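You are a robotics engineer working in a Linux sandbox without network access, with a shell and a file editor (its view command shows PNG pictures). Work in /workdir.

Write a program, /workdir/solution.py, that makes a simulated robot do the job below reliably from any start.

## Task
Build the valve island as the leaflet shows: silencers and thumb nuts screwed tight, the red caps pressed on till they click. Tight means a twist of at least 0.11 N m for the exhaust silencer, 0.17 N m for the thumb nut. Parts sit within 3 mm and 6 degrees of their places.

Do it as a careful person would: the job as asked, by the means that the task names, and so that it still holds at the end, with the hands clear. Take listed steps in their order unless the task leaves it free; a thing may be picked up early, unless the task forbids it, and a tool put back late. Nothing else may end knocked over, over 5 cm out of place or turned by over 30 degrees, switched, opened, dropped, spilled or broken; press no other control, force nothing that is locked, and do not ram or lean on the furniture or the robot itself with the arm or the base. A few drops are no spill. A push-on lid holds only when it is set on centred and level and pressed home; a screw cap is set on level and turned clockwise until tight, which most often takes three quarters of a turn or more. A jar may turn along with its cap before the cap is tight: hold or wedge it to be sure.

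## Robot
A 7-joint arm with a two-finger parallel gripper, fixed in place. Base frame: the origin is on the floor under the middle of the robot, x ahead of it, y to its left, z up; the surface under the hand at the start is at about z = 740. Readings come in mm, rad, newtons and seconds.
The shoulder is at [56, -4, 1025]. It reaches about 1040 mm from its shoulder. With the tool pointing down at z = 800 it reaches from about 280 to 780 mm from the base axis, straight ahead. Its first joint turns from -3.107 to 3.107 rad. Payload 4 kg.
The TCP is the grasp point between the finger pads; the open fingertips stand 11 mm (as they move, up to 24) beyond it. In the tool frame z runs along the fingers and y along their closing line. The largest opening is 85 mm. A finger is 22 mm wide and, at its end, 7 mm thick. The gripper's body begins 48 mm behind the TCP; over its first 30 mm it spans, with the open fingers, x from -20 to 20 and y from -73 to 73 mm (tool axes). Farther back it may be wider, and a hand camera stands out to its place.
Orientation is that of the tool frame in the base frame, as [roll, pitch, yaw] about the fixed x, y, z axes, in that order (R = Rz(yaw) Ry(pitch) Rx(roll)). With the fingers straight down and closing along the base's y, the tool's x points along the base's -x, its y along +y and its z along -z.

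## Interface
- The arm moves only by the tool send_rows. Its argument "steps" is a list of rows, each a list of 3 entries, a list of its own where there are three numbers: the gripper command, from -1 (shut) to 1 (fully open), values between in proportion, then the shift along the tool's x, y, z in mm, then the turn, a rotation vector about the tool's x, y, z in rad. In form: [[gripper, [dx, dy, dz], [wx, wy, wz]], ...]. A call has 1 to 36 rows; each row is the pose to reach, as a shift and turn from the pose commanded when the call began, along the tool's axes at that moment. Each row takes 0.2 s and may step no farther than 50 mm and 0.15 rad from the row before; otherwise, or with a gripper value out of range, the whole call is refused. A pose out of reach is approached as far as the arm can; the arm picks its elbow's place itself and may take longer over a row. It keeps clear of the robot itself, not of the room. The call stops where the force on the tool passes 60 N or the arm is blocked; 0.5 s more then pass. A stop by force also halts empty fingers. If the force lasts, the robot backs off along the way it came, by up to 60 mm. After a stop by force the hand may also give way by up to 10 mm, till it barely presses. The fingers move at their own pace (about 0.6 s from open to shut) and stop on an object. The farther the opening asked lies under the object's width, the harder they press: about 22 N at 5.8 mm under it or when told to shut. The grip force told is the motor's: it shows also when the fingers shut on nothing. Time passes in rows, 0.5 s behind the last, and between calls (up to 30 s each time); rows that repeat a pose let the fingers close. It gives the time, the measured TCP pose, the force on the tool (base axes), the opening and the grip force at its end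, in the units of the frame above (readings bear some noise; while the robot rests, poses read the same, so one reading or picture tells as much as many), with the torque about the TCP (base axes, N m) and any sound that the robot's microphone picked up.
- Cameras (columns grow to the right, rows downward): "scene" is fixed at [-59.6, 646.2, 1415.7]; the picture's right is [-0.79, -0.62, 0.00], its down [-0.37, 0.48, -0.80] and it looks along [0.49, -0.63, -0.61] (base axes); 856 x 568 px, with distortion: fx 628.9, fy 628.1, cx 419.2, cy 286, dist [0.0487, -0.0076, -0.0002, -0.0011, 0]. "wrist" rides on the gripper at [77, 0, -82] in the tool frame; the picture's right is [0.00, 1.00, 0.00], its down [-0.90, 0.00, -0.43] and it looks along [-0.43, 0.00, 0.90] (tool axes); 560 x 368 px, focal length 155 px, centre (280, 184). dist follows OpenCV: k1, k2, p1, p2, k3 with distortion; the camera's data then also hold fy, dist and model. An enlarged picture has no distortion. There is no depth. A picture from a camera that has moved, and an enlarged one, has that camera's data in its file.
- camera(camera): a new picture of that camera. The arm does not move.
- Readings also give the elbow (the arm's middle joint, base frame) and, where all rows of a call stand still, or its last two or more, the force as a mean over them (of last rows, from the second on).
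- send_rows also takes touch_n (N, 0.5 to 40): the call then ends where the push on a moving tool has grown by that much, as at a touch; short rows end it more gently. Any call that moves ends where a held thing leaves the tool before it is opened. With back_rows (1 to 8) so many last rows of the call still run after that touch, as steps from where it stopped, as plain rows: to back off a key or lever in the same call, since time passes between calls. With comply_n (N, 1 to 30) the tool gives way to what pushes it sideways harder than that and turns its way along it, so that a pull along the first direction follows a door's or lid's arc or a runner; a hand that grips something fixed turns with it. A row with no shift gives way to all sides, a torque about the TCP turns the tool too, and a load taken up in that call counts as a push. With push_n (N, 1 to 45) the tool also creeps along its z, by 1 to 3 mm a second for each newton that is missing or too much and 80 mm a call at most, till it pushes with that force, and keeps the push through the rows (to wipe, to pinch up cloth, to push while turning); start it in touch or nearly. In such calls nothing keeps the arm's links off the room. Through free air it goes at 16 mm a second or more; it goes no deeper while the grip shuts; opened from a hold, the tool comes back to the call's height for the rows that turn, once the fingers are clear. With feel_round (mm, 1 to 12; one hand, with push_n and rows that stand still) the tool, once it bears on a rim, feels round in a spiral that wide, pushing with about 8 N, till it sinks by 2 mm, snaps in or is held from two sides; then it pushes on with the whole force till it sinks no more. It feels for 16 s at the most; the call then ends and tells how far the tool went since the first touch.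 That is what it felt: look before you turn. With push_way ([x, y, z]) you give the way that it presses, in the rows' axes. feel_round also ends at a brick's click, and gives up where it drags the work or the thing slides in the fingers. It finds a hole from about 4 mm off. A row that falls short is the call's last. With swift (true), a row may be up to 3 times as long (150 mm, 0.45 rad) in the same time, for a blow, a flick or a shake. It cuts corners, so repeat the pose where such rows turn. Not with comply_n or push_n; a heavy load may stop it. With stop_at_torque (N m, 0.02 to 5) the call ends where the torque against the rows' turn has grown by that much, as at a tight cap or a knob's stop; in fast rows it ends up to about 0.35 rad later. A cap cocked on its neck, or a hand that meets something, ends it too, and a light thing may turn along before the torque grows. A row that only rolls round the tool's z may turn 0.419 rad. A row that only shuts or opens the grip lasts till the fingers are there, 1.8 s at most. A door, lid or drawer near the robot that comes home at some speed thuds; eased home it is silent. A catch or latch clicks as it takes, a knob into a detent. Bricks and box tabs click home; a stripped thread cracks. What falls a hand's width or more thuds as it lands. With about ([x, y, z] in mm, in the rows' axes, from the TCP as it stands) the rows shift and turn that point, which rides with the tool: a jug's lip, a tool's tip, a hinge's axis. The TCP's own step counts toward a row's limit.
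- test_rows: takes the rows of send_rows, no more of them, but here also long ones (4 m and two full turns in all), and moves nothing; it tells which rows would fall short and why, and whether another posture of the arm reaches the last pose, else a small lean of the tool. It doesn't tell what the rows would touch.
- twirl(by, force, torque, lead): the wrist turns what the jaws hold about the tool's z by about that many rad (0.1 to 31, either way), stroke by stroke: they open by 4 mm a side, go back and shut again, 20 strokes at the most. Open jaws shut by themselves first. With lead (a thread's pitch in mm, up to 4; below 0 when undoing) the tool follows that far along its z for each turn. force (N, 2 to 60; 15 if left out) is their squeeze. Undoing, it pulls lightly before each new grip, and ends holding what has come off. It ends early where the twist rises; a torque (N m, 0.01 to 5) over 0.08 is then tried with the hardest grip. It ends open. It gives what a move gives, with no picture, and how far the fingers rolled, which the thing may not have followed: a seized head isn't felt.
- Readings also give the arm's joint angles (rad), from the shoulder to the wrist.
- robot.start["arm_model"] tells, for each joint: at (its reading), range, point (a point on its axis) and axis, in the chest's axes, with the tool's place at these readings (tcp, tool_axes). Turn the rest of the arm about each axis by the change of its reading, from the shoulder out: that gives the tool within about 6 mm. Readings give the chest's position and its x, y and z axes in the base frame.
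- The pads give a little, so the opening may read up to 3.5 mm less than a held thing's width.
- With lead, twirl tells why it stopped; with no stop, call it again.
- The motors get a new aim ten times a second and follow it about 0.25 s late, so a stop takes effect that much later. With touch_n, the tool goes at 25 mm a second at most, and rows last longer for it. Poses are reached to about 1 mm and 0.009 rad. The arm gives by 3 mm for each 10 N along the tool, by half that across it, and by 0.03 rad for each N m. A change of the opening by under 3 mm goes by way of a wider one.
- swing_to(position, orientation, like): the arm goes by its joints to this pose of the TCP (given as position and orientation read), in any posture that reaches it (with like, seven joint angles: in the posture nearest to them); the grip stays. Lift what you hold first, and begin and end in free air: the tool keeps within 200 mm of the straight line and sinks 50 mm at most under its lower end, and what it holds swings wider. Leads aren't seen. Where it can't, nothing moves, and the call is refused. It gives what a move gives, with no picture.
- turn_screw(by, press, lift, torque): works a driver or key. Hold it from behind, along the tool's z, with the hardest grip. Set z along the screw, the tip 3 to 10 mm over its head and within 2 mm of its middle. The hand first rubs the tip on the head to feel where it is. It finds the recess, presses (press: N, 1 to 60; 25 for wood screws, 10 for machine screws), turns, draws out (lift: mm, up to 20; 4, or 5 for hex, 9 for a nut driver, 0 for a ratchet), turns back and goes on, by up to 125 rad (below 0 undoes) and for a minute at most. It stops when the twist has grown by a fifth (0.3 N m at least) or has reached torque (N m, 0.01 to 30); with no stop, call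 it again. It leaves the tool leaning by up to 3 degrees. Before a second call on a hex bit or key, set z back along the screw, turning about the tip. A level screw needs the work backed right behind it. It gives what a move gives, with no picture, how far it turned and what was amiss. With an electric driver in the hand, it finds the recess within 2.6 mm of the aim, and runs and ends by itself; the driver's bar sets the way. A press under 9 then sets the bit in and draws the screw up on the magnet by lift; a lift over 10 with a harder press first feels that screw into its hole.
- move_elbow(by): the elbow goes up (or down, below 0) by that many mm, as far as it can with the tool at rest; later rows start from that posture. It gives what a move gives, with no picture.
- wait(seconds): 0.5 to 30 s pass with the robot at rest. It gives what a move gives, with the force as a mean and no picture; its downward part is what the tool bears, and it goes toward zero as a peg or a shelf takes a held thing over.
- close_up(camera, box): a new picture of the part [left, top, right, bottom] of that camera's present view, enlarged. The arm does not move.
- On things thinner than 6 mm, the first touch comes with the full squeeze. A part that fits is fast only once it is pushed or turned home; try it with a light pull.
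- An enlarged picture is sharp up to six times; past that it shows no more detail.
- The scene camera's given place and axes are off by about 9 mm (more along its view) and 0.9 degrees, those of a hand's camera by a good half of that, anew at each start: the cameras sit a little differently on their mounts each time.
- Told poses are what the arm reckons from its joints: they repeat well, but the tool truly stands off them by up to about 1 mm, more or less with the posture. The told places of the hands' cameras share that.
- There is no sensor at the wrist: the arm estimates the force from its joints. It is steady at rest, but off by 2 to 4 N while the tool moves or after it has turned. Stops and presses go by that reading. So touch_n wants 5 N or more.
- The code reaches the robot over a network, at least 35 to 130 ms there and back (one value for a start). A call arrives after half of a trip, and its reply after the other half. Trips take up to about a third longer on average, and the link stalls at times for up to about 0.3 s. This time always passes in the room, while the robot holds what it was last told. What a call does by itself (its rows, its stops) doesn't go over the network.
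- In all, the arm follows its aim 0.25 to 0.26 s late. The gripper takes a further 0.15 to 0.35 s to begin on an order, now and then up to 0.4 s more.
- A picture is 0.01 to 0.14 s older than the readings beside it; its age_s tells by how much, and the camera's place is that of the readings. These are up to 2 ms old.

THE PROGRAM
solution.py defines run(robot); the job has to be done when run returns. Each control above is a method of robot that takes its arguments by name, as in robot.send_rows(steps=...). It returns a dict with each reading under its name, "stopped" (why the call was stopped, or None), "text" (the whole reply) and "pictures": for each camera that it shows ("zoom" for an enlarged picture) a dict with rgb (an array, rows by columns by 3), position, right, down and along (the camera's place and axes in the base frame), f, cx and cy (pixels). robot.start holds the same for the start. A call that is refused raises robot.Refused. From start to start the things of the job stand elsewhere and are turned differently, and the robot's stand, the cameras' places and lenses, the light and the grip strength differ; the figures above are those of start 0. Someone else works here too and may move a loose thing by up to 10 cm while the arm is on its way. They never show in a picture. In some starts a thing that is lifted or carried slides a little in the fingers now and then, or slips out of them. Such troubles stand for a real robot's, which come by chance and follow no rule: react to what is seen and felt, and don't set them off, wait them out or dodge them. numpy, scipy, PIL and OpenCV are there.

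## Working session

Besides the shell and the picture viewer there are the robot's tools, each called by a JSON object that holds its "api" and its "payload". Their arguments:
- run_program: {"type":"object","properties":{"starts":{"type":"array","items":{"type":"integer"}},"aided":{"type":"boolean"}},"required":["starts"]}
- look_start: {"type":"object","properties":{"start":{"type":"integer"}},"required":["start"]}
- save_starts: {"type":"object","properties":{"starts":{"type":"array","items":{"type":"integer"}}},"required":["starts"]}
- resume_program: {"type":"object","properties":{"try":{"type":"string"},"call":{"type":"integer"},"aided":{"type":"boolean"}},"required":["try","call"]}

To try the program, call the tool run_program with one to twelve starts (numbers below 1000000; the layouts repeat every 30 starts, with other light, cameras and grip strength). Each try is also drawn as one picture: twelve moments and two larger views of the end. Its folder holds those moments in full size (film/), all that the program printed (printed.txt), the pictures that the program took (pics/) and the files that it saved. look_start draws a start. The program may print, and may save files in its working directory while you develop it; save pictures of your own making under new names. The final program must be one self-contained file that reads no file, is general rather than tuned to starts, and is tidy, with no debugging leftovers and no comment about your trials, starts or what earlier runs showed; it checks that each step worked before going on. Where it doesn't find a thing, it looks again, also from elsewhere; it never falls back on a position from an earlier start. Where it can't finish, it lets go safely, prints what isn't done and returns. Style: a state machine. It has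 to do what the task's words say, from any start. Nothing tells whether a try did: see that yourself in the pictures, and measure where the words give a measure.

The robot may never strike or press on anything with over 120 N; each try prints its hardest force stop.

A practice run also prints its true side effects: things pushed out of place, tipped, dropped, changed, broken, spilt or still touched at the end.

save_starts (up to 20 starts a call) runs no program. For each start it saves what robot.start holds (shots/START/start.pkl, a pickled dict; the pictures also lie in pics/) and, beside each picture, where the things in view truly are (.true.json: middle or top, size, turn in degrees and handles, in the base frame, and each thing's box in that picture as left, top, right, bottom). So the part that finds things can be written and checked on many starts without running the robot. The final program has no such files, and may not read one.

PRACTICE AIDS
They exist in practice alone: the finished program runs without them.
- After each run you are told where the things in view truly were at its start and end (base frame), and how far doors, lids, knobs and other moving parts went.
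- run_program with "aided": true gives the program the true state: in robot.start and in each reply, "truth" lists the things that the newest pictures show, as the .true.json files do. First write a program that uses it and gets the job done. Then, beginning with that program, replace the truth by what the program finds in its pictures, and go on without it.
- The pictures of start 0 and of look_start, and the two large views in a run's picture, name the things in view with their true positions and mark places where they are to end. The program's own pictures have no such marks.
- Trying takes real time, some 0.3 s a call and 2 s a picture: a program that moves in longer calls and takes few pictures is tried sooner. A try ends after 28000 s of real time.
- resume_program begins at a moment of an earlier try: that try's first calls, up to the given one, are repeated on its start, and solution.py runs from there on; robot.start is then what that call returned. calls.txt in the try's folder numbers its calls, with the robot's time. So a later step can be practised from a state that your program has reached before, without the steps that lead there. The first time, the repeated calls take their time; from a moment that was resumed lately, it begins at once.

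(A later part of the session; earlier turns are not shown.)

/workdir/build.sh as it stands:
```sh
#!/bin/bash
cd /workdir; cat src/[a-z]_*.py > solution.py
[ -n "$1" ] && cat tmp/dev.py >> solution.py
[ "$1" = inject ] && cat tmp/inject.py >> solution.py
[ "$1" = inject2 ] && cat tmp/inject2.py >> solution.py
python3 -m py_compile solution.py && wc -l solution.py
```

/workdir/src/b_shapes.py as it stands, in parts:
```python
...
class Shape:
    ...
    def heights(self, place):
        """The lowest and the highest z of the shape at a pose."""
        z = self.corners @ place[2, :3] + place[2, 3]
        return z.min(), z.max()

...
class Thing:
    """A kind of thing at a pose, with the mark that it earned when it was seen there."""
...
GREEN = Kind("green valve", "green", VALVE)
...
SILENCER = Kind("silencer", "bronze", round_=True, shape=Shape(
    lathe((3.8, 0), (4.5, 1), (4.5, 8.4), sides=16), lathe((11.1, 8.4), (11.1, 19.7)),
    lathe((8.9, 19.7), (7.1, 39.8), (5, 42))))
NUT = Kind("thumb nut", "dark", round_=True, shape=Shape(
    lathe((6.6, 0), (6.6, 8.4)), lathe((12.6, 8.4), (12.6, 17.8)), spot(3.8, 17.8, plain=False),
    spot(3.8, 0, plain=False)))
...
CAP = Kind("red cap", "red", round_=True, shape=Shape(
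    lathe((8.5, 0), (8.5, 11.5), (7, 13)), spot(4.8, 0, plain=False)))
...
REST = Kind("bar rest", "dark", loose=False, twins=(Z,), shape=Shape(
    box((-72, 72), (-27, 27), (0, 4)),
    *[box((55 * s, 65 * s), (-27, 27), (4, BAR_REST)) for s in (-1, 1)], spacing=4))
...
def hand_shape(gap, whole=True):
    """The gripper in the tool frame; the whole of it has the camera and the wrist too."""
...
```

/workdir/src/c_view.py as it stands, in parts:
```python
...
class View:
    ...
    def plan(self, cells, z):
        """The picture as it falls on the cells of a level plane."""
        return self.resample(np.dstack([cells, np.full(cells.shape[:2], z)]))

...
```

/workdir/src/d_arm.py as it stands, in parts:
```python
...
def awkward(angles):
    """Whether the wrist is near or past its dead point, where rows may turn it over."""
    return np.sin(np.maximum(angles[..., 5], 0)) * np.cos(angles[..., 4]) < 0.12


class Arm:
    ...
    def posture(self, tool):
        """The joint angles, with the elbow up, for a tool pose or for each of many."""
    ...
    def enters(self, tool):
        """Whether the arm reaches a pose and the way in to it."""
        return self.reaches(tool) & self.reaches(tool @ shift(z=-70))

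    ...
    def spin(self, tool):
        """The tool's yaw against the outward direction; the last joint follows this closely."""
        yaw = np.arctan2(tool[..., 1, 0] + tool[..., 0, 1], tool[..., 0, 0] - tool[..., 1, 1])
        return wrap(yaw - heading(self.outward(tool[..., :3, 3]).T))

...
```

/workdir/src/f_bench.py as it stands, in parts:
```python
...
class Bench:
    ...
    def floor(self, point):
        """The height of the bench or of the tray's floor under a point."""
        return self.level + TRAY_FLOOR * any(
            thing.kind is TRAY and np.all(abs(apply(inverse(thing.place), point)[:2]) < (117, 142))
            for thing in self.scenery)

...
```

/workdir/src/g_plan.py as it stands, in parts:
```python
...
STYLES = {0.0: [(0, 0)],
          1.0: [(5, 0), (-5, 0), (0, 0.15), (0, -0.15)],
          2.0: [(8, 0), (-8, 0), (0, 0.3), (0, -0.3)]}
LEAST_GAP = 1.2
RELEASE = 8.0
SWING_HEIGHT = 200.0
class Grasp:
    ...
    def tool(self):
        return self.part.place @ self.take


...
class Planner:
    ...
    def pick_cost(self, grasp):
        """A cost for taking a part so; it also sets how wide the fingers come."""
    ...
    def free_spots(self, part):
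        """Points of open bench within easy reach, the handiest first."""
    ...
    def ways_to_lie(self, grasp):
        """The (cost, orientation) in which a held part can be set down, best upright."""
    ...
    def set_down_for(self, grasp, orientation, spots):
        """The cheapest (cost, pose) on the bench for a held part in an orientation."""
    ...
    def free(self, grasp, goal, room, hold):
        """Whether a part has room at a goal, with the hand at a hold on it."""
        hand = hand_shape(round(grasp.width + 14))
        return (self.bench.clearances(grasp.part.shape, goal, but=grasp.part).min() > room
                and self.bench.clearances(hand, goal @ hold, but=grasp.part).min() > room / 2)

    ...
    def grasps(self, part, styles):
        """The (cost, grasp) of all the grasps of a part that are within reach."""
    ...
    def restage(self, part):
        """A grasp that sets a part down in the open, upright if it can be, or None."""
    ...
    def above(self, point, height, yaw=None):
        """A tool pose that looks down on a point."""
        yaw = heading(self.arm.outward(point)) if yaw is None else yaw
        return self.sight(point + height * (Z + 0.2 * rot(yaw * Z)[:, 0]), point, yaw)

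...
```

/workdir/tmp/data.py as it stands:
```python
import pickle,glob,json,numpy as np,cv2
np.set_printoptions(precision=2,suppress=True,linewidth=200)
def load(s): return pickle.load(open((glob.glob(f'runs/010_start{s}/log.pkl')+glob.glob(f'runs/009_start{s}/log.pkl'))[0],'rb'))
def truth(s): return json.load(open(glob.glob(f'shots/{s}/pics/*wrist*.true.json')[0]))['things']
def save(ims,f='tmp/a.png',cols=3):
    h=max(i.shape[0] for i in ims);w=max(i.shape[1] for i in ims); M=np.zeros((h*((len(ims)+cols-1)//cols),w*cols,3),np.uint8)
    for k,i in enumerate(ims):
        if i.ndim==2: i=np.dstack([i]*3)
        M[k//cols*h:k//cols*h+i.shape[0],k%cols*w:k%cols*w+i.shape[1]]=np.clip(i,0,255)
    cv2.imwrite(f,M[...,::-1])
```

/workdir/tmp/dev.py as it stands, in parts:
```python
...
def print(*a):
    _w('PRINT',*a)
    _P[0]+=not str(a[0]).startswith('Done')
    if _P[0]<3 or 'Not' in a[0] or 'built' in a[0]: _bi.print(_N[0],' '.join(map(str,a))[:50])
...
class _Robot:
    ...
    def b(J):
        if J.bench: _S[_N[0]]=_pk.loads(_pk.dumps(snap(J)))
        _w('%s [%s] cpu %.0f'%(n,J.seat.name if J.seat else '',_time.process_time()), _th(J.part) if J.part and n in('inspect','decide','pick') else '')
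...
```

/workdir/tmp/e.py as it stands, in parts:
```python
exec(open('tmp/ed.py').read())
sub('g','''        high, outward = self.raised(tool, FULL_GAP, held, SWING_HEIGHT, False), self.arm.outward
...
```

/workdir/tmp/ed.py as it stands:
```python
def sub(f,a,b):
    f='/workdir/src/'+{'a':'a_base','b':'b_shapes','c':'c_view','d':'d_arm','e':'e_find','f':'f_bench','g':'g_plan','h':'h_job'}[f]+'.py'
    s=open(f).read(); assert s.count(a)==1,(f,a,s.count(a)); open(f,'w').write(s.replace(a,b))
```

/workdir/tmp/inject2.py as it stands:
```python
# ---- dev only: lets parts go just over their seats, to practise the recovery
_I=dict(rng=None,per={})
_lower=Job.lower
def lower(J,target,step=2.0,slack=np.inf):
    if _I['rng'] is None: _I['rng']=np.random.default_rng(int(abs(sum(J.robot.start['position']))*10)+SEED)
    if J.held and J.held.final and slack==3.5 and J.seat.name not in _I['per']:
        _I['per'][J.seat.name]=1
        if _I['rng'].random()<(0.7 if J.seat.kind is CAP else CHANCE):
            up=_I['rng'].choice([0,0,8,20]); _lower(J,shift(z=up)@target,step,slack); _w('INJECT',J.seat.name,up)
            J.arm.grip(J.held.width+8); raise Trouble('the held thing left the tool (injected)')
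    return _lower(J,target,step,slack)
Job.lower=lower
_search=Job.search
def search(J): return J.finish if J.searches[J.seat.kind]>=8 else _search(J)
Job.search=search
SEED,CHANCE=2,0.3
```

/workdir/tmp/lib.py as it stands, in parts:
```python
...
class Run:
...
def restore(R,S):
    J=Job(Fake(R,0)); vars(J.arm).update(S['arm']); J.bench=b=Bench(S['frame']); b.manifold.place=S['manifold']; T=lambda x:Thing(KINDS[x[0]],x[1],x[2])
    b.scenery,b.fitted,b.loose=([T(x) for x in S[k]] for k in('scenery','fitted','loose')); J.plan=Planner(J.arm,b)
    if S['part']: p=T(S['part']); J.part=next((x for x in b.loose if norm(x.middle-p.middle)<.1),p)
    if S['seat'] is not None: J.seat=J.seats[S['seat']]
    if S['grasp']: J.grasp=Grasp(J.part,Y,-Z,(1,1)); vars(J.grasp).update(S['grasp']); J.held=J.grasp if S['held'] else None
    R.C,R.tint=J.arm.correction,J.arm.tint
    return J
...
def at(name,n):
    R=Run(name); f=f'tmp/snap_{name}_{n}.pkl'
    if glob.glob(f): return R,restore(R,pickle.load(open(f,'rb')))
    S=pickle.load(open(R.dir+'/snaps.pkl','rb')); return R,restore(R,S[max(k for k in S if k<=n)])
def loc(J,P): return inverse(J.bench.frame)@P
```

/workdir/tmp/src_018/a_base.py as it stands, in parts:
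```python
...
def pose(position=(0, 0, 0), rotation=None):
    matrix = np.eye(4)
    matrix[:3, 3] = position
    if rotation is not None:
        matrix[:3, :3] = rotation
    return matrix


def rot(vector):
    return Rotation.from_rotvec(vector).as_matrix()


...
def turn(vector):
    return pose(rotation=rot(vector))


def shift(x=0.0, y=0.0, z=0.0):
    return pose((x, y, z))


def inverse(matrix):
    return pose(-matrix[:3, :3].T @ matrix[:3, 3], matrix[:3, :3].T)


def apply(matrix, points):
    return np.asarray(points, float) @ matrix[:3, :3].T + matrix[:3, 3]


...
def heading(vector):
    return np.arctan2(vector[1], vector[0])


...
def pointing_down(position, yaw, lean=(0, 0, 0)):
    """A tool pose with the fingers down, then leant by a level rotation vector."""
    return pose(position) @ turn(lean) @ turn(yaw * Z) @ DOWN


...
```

```bash
cd /workdir; cat > tmp/t7.py <<'E'
exec(open('tmp/lib.py').read())
nm='018_start13'
S=pickle.load(open('runs/%s/snaps.pkl'%nm,'rb')); S=next(S[k] for k in sorted(S) if S[k]['loose'])
R=Run(nm); rng=np.random.default_rng(0)
for it in range(8):
    J=restore(R,S); b=J.bench
    b.loose=[t for t in b.loose if t.mark>.7 or t.kind is REST]
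    rest=[r for r in CAP.rests if r[2,2]<-.9][0]
    p=b.at(-538,-46); P=shift(p[0],p[1],b.floor(p))@turn(rng.uniform(0,6.3)*Z)@rest
    part=Thing(CAP,P); b.loose.append(part); J.part=part; J.seat=next(s for s in J.seats if s.kind is CAP)
    log=[]
    for step in range(4):
        J.arm.aim=J.plan.above(part.middle,210); J.arm.joints=J.arm.posture(J.arm.aim)
        if part.upright: break
        g=J.plan.restage(part)
        log.append('%s up %.2f tilt %.0f -> up %.2f z %.1f'%(loc(J,part.place)[:2,3].round(),part.place[2,2],np.degrees(np.arccos(min(1,-g.tool[2,2]))),g.goal[2,2],g.goal[2,3]-b.level))
        b.loose.remove(part); fall=part.shape.heights(g.goal)[0]-b.level; part=Thing(CAP,shift(z=-fall)@g.goal); b.loose.append(part)
    print(' | '.join(log),flush=True)
E
OMP_NUM_THREADS=1 python3 tmp/t7.py | head -60
```

```text
[-538.  -46.] up -1.00 tilt 0 -> up -1.00 z 13.0 | [ 40. 125.] up -1.00 tilt 0 -> up -1.00 z 13.0 | [ 40. 125.] up -1.00 tilt 0 -> up -1.00 z 13.0 | [ 40. 125.] up -1.00 tilt 0 -> up -1.00 z 13.0
[-538.  -46.] up -1.00 tilt 25 -> up 0.00 z 11.5 | [ 46. 159.] up 0.00 tilt 25 -> up 1.00 z 3.2
[-538.  -46.] up -1.00 tilt 25 -> up 0.00 z 11.5 | [ 46. 159.] up 0.00 tilt 25 -> up 1.00 z 3.2
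[-538.  -46.] up -1.00 tilt 25 -> up 0.00 z 11.5 | [166.  87.] up 0.00 tilt 25 -> up 1.00 z 3.2
[-538.  -46.] up -1.00 tilt 25 -> up 0.00 z 11.5 | [ 46. 159.] up 0.00 tilt 25 -> up 1.00 z 3.2
[-538.  -46.] up -1.00 tilt 25 -> up 0.00 z 11.5 | [166.  87.] up 0.00 tilt 25 -> up 1.00 z 3.2
[-538.  -46.] up -1.00 tilt 25 -> up 0.00 z 11.5 | [ 46. 159.] up 0.00 tilt 25 -> up 1.00 z 3.2
[-538.  -46.] up -1.00 tilt 25 -> up -0.00 z 11.5 | [ 46. 159.] up -0.00 tilt 25 -> up 1.00 z 3.2
```

```bash
cd /workdir; cat > tmp/t7.py <<'E'
exec(open('tmp/lib.py').read())
nm='018_start13'
S=pickle.load(open('runs/%s/snaps.pkl'%nm,'rb')); S=next(S[k] for k in sorted(S) if S[k]['loose'])
R=Run(nm); rng=np.random.default_rng(0)
J=restore(R,S); b=J.bench
b.loose=[t for t in b.loose if t.mark>.7 or t.kind is REST]
rest=[r for r in CAP.rests if r[2,2]<-.9][0]
yaw=rng.uniform(0,6.3)
p=b.at(40,125); P=shift(p[0],p[1],b.floor(p))@turn(yaw*Z)@rest
part=Thing(CAP,P); b.loose.append(part); J.part=part; J.seat=next(s for s in J.seats if s.kind is CAP)
J.arm.aim=J.plan.above(part.middle,210); J.arm.joints=J.arm.posture(J.arm.aim)
pl=J.plan
g=pl.restage(part); print('tilt',np.degrees(np.arccos(-g.tool[2,2])),'goal up',g.goal[2,2])
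spots=pl.free_spots(part)
opts=[(c+e,g,l) for c,g in pl.grasps(part,STYLES[0.0]) for e,l in pl.ways_to_lie(g)]
opts.sort(key=lambda o:o[0]); n=0
for c,g,l in opts:
    if l[2,2]<-.5: continue
    pc=pl.pick_cost(g)
    if pc<np.inf:
        e,goal=pl.set_down_for(g,l,spots)
        base = pose(-apply(l, CAP.shape.middle) * (1, 1, 0) - CAP.shape.heights(l)[0] * Z) @ l
        print('%.2f pick %.2f set %.2f tilt %.0f up %.2f'%(c,pc,e,np.degrees(np.arccos(-g.tool[2,2])),l[2,2]), g.width, hand_shape(round(g.width)).heights(base@g.hold))
        n+=1
        if n>40: break
E
OMP_NUM_THREADS=1 python3 tmp/t7.py | head -60
```

```text
tilt 8.537736462515939e-07 goal up -0.9999999999999999
7.96 pick 0.00 set inf tilt 25 up 0.00 17.048645627700445 (np.float64(-33.4451359068188), np.float64(194.3649991215707))
7.97 pick 0.00 set inf tilt 25 up 0.00 17.048645627700445 (np.float64(-33.4451359068188), np.float64(194.36499912157075))
8.00 pick 0.00 set inf tilt 25 up 0.00 17.048645627700445 (np.float64(-33.44513590681881), np.float64(194.3649991215707))
8.01 pick 0.00 set inf tilt 25 up 0.00 17.048645627700445 (np.float64(-33.445135906818805), np.float64(194.3649991215707))
8.03 pick 0.00 set inf tilt 25 up 0.00 17.048645627700445 (np.float64(-1.2343323817719778), np.float64(194.36499912157072))
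8.03 pick 0.00 set inf tilt 25 up 0.00 17.048645627700445 (np.float64(-33.44513590681879), np.float64(194.36499912157072))
8.04 pick 0.00 set inf tilt 25 up 0.00 17.048645627700445 (np.float64(-1.2343323817719813), np.float64(194.3649991215707))
8.04 pick 0.00 set inf tilt 25 up 0.00 17.048645627700445 (np.float64(-33.445135906818805), np.float64(194.3649991215707))
8.07 pick 0.00 set inf tilt 25 up 0.00 17.04864562770045 (np.float64(-1.2343323817719742), np.float64(194.3649991215707))
8.07 pick 0.00 set inf tilt 25 up 0.00 17.04864562770045 (np.float64(-33.44513590681882), np.float64(194.3649991215707))
8.07 pick 0.00 set inf tilt 25 up -0.00 17.048645627700445 (np.float64(-1.2343323817719778), np.float64(194.3649991215708))
8.08 pick 0.00 set inf tilt 25 up 0.00 17.048645627700445 (np.float64(-33.445135906818805), np.float64(194.36499912157058))
8.10 pick 0.00 set inf tilt 25 up 0.00 17.048645627700445 (np.float64(-1.2343323817719778), np.float64(194.36499912157055))
8.11 pick 0.00 set inf tilt 25 up 0.00 17.048645627700445 (np.float64(-33.445135906818756), np.float64(194.36499912157078))
8.11 pick 0.00 set inf tilt 25 up -0.00 17.048645627700445 (np.float64(-1.2343323817719778), np.float64(194.36499912157083))
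8.12 pick 0.00 set inf tilt 25 up 0.00 17.048645627700445 (np.float64(-33.44513590681882), np.float64(194.3649991215706))
8.14 pick 0.00 set inf tilt 25 up 0.00 17.048645627700445 (np.float64(-1.2343323817719813), np.float64(194.3649991215706))
8.14 pick 0.00 set inf tilt 25 up -0.00 17.048645627700445 (np.float64(-33.445135906818734), np.float64(194.36499912157083))
8.15 pick 0.00 set inf tilt 25 up 0.00 17.048645627700445 (np.float64(-1.2343323817719813), np.float64(194.36499912157078))
8.15 pick 0.00 set inf tilt 25 up 0.00 17.048645627700445 (np.float64(-33.445135906818834), np.float64(194.36499912157055))
8.18 pick 0.00 set inf tilt 25 up 0.00 17.048645627700445 (np.float64(-1.2343323817719778), np.float64(194.36499912157058))
8.18 pick 0.00 set inf tilt 25 up -0.00 17.048645627700445 (np.float64(-33.445135906818734), np.float64(194.3649991215708))
8.18 pick 0.00 set inf tilt 25 up 0.00 17.04864562770045 (np.float64(-1.2343323817719813), np.float64(194.3649991215707))
8.19 pick 0.00 set inf tilt 25 up 0.00 17.04864562770045 (np.float64(-33.445135906818805), np.float64(194.3649991215707))
8.21 pick 0.00 set inf tilt 25 up 0.00 17.048645627700445 (np.float64(-1.2343323817719742), np.float64(194.3649991215707))
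8.22 pick 0.00 set inf tilt 25 up 0.00 17.048645627700445 (np.float64(-33.44513590681882), np.float64(194.3649991215707))
8.22 pick 0.00 set inf tilt 25 up 0.00 17.048645627700445 (np.float64(-1.2343323817719778), np.float64(194.36499912157072))
8.23 pick 0.00 set inf tilt 25 up 0.00 17.048645627700445 (np.float64(-33.44513590681879), np.float64(194.36499912157072))
8.25 pick 0.00 set inf tilt 25 up 0.00 17.048645627700445 (np.float64(-1.2343323817719778), np.float64(194.3649991215707))
8.26 pick 0.00 set inf tilt 25 up 0.00 17.048645627700445 (np.float64(-1.2343323817719813), np.float64(194.3649991215707))
8.92 pick 0.00 set inf tilt 25 up 0.00 17.048645627700445 (np.float64(-33.4451359068188), np.float64(194.3649991215707))
8.93 pick 0.00 set inf tilt 25 up 0.00 17.048645627700445 (np.float64(-33.44513590681879), np.float64(194.36499912157072))
```

```bash
cd /workdir; cat >> tmp/t7.py <<'E'
print('---')
def sdf(self, grasp, orientation, spots):
        shape = grasp.part.shape
        base = pose(-apply(orientation, shape.middle) * (1, 1, 0) - shape.heights(orientation)[0] * Z) @ orientation
        lowest, _ = hand_shape(round(grasp.width)).heights(base @ grasp.hold)
        fall = max(LEAST_GAP + 0.5 - lowest, 0)
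        if fall>5: return
        holds = [grasp.hold]
        top = heading(base[:, 2])
        tool = pointing_down(apply(base, shape.middle), top, 0.8 * rot(top * Z) @ Y)
        holds.append(inverse(base) @ tool @ shift(z=-15))
        turned = np.array([shift(z=fall) @ turn(k * np.pi / 8 * Z) @ base for k in range(16)])
        goals = (np.array([pose(spot) for spot in spots])[:, None] @ turned).reshape(-1, 4, 4)
        costs = 0.1 * (np.arange(len(goals)) // 16) + np.max(
            [np.where(self.arm.enters(tools), abs(self.arm.spin(tools)), np.inf)
             + 3 * awkward(self.arm.posture(tools))
             for tools in (goals @ hold for hold in holds)], axis=0)
        order=np.argsort(costs); fin=np.isfinite(costs).sum()
        ok=[n for n,k in enumerate(order[:fin]) if all(self.free(grasp, goals[k], 15, hold) for hold in holds)]
        print(len(spots),fin,ok[:10],len(ok),[round(costs[order[n]],2) for n in ok[:3]])
n=0
for c,g,l in opts:
    if l[2,2]<-.5: continue
    if pl.pick_cost(g)<np.inf: sdf(pl,g,l,spots); n+=1
    if n>14: break
E
OMP_NUM_THREADS=1 python3 tmp/t7.py | sed -n '/---/,$p'
```

```text
---
47 50 [] 0 []
47 48 [] 0 []
47 47 [] 0 []
47 47 [] 0 []
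47 48 [] 0 []
47 50 [] 0 []
```

```bash
cd /workdir; python3 - <<'E'
exec(open('tmp/ed.py').read())
sub('g','''        turned = np.array([shift(z=fall) @ turn(k * np.pi / 8 * Z) @ base for k in range(16)])''',
'''        turned = np.array([shift(z=fall) @ turn(yaw * Z) @ base for yaw in SET_DOWN_YAWS])''')
sub('g','''        costs = 0.1 * (np.arange(len(goals)) // 16) + np.max(''','''        costs = 0.1 * (np.arange(len(goals)) // len(turned)) + np.max(''')
sub('g','''LEAST_GAP = 1.2
''','''SET_DOWN_YAWS = np.arange(17) * 2 * np.pi / 17  # out of step with the turns of grasps
LEAST_GAP = 1.2
''')
E
cat > tmp/t7.py <<'E'
exec(open('tmp/lib.py').read())
import sys
rng=np.random.default_rng(int(sys.argv[1]))
names=[f.split('/')[1] for f in sorted(glob.glob('runs/018_*/snaps.pkl')+glob.glob('runs/026_*/snaps.pkl'))]
for it in range(14):
    nm='018_start13' if it<3 else names[rng.integers(len(names))]
    S=pickle.load(open('runs/%s/snaps.pkl'%nm,'rb')); S=next(S[k] for k in sorted(S) if S[k]['loose'])
    R=Run(nm)
    J=restore(R,S); b=J.bench
    b.loose=[t for t in b.loose if t.mark>.7 or t.kind is REST]
    kind=CAP if it<8 else [NUT,SILENCER,GREEN][it%3]
    rest=min(kind.rests,key=lambda r:r[2,2])
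    p=b.at(-100,-120); P=shift(p[0],p[1],b.floor(p))@turn(rng.uniform(0,6.3)*Z)@rest
    part=Thing(kind,P); b.loose.append(part); J.part=part
    log=[]; t0=time.time()
    for step in range(4):
        J.arm.aim=J.plan.above(part.middle,210); J.arm.joints=J.arm.posture(J.arm.aim)
        if part.upright: break
        g=J.plan.restage(part)
        if not g: log.append('NONE'); break
        log.append('%s up %.2f tilt %.0f -> up %.2f z %.1f'%(loc(J,part.place)[:2,3].round(),part.place[2,2],np.degrees(np.arccos(min(1,-g.tool[2,2]))),g.goal[2,2],g.goal[2,3]-b.level))
        b.loose.remove(part); fall=part.shape.heights(g.goal)[0]-b.level; part=Thing(kind,shift(z=-fall)@g.goal); b.loose.append(part)
    print(nm,kind.name,'%.0fs'%(time.time()-t0),' | '.join(log),flush=True)
E
(OMP_NUM_THREADS=1 python3 tmp/t7.py 0 > tmp/o0 2>&1 & OMP_NUM_THREADS=1 python3 tmp/t7.py 1 > tmp/o1 2>&1; wait); cat tmp/o0 tmp/o1
```

```text
018_start13 red cap 10s [-100. -120.] up -1.00 tilt 25 -> up 0.00 z 11.5 | [166.  87.] up 0.00 tilt 25 -> up 1.00 z 3.2
018_start13 red cap 10s [-100. -120.] up -1.00 tilt 25 -> up 0.00 z 11.5 | [ 46. 159.] up 0.00 tilt 25 -> up 1.00 z 3.2
018_start13 red cap 11s [-100. -120.] up -1.00 tilt 25 -> up 0.00 z 11.5 | [ 46. 159.] up 0.00 tilt 25 -> up 1.00 z 3.2
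018_start13 red cap 9s [-100. -120.] up -1.00 tilt 25 -> up 0.00 z 11.5 | [ 46. 159.] up 0.00 tilt 25 -> up 1.00 z 3.2
018_start1 red cap 10s [-100. -120.] up -1.00 tilt 25 -> up 0.00 z 11.5 | [ 283. -165.] up 0.00 tilt 25 -> up 1.00 z 3.2
026_start1023 red cap 9s [-100. -120.] up -1.00 tilt 25 -> up 0.00 z 11.5 | [ 335. -121.] up 0.00 tilt 25 -> up 1.00 z 3.2
026_start1032 red cap 10s [-100. -120.] up -1.00 tilt 25 -> up 0.00 z 11.5 | [ 284. -130.] up 0.00 tilt 25 -> up 1.00 z 3.2
026_start1030 red cap 36s [-100. -120.] up -1.00 tilt 7 -> up -1.00 z 13.0 | [-20. 125.] up -1.00 tilt 25 -> up 0.00 z 11.5 | [426. -85.] up 0.00 tilt 25 -> up 1.00 z 3.2
026_start1125 green valve 1s [-115. -105.] up -0.72 tilt 0 -> up 0.00 z 26.0 | [  9. -89.] up 0.00 tilt 45 -> up 1.00 z 0.0
018_start4 thumb nut 9s [-100. -120.] up -1.00 tilt 25 -> up 0.00 z 12.6 | [ 404. -133.] up 0.00 tilt 45 -> up 1.00 z 0.1
026_start1115 silencer 7s [-100. -120.] up -1.00 tilt 35 -> up -0.19 z 14.7 | [150. 120.] up -0.19 tilt 55 -> up 1.00 z 0.0
026_start1115 green valve 1s [-114. -104.] up -0.72 tilt 7 -> up 0.00 z 26.0 | [-171.  -87.] up 0.00 tilt 45 -> up 1.00 z 0.0
018_start16 thumb nut 9s [-100. -120.] up -1.00 tilt 25 -> up 0.00 z 12.6 | [-164. -154.] up 0.00 tilt 45 -> up 1.00 z 0.1
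018_start13 silencer 7s [-100. -120.] up -1.00 tilt 35 -> up -0.19 z 14.7 | [ 19. 126.] up -0.19 tilt 45 -> up 1.00 z 0.0
018_start13 red cap 10s [-100. -120.] up -1.00 tilt 25 -> up 0.00 z 11.5 | [166.  87.] up 0.00 tilt 25 -> up 1.00 z 3.2
018_start13 red cap 25s [-100. -120.] up -1.00 tilt 0 -> up -1.00 z 13.0 | [ 130. -125.] up -1.00 tilt 25 -> up 0.00 z 11.5 | [ 339. -166.] up 0.00 tilt 25 -> up 1.00 z 3.2
018_start13 red cap 9s [-100. -120.] up -1.00 tilt 25 -> up 0.00 z 11.5 | [ 46. 159.] up 0.00 tilt 25 -> up 1.00 z 3.2
026_start1112 red cap 9s [-100. -120.] up -1.00 tilt 25 -> up 0.00 z 11.5 | [214.  92.] up 0.00 tilt 25 -> up 1.00 z 3.2
026_start1125 red cap 24s [-100. -120.] up -1.00 tilt 0 -> up -1.00 z 13.0 | [  10. -160.] up -1.00 tilt 25 -> up 0.00 z 11.5 | [ 155. -156.] up 0.00 tilt 25 -> up 1.00 z 3.2
018_start18 red cap 12s [-100. -120.] up -1.00 tilt 25 -> up 0.00 z 11.5 | [ 313. -166.] up 0.00 tilt 25 -> up 1.00 z 3.2
026_start1112 red cap 11s [-100. -120.] up -1.00 tilt 25 -> up 0.00 z 11.5 | [136. 123.] up 0.00 tilt 25 -> up 1.00 z 3.2
018_start14 red cap 57s [-100. -120.] up -1.00 tilt 0 -> up -1.00 z 13.0 | [ 10. -90.] up -1.00 tilt 25 -> up 0.00 z 11.5 | [ 255. -164.] up 0.00 tilt 25 -> up 1.00 z 3.2
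018_start1 green valve 2s [ -82. -131.] up -0.72 tilt 15 -> up 0.00 z 26.0 | [ -53. -176.] up 0.00 tilt 45 -> up 1.00 z 0.0
026_start1112 thumb nut 10s [-100. -120.] up -1.00 tilt 25 -> up 0.00 z 12.6 | [138. 122.] up 0.00 tilt 45 -> up 1.00 z 0.1
018_start32 silencer 7s [-100. -120.] up -1.00 tilt 35 -> up -0.19 z 14.7 | [110. 131.] up -0.19 tilt 45 -> up 1.00 z 0.0
018_start14 green valve 1s [-121. -121.] up -0.72 tilt 15 -> up 0.00 z 26.0 | [-20. -81.] up 0.00 tilt 45 -> up 1.00 z 0.0
018_start41 thumb nut 7s [-100. -120.] up -1.00 tilt 25 -> up 0.00 z 12.6 | [121. 124.] up 0.00 tilt 45 -> up 1.00 z 0.1
026_start1117 silencer 6s [-100. -120.] up -1.00 tilt 35 -> up -0.19 z 14.7 | [ -10. -119.] up -0.19 tilt 45 -> up 1.00 z 0.0
```

```bash
cd /workdir; awk 'length>100{print FILENAME": "FNR}' src/*.py; python3 -m pyflakes --version 2>/dev/null; ./build.sh dev; rm -rf tmp/src_027; cp -r src tmp/src_027; ls runs | sed 's/_.*//' | uniq -c | tail -5; df -h /workdir | tail -1
```

```text
2291 solution.py
     12 018
      6 019
      6 020
      3 025
     12 026
/dev/vda        252G  6.2G   75G   8% /
```

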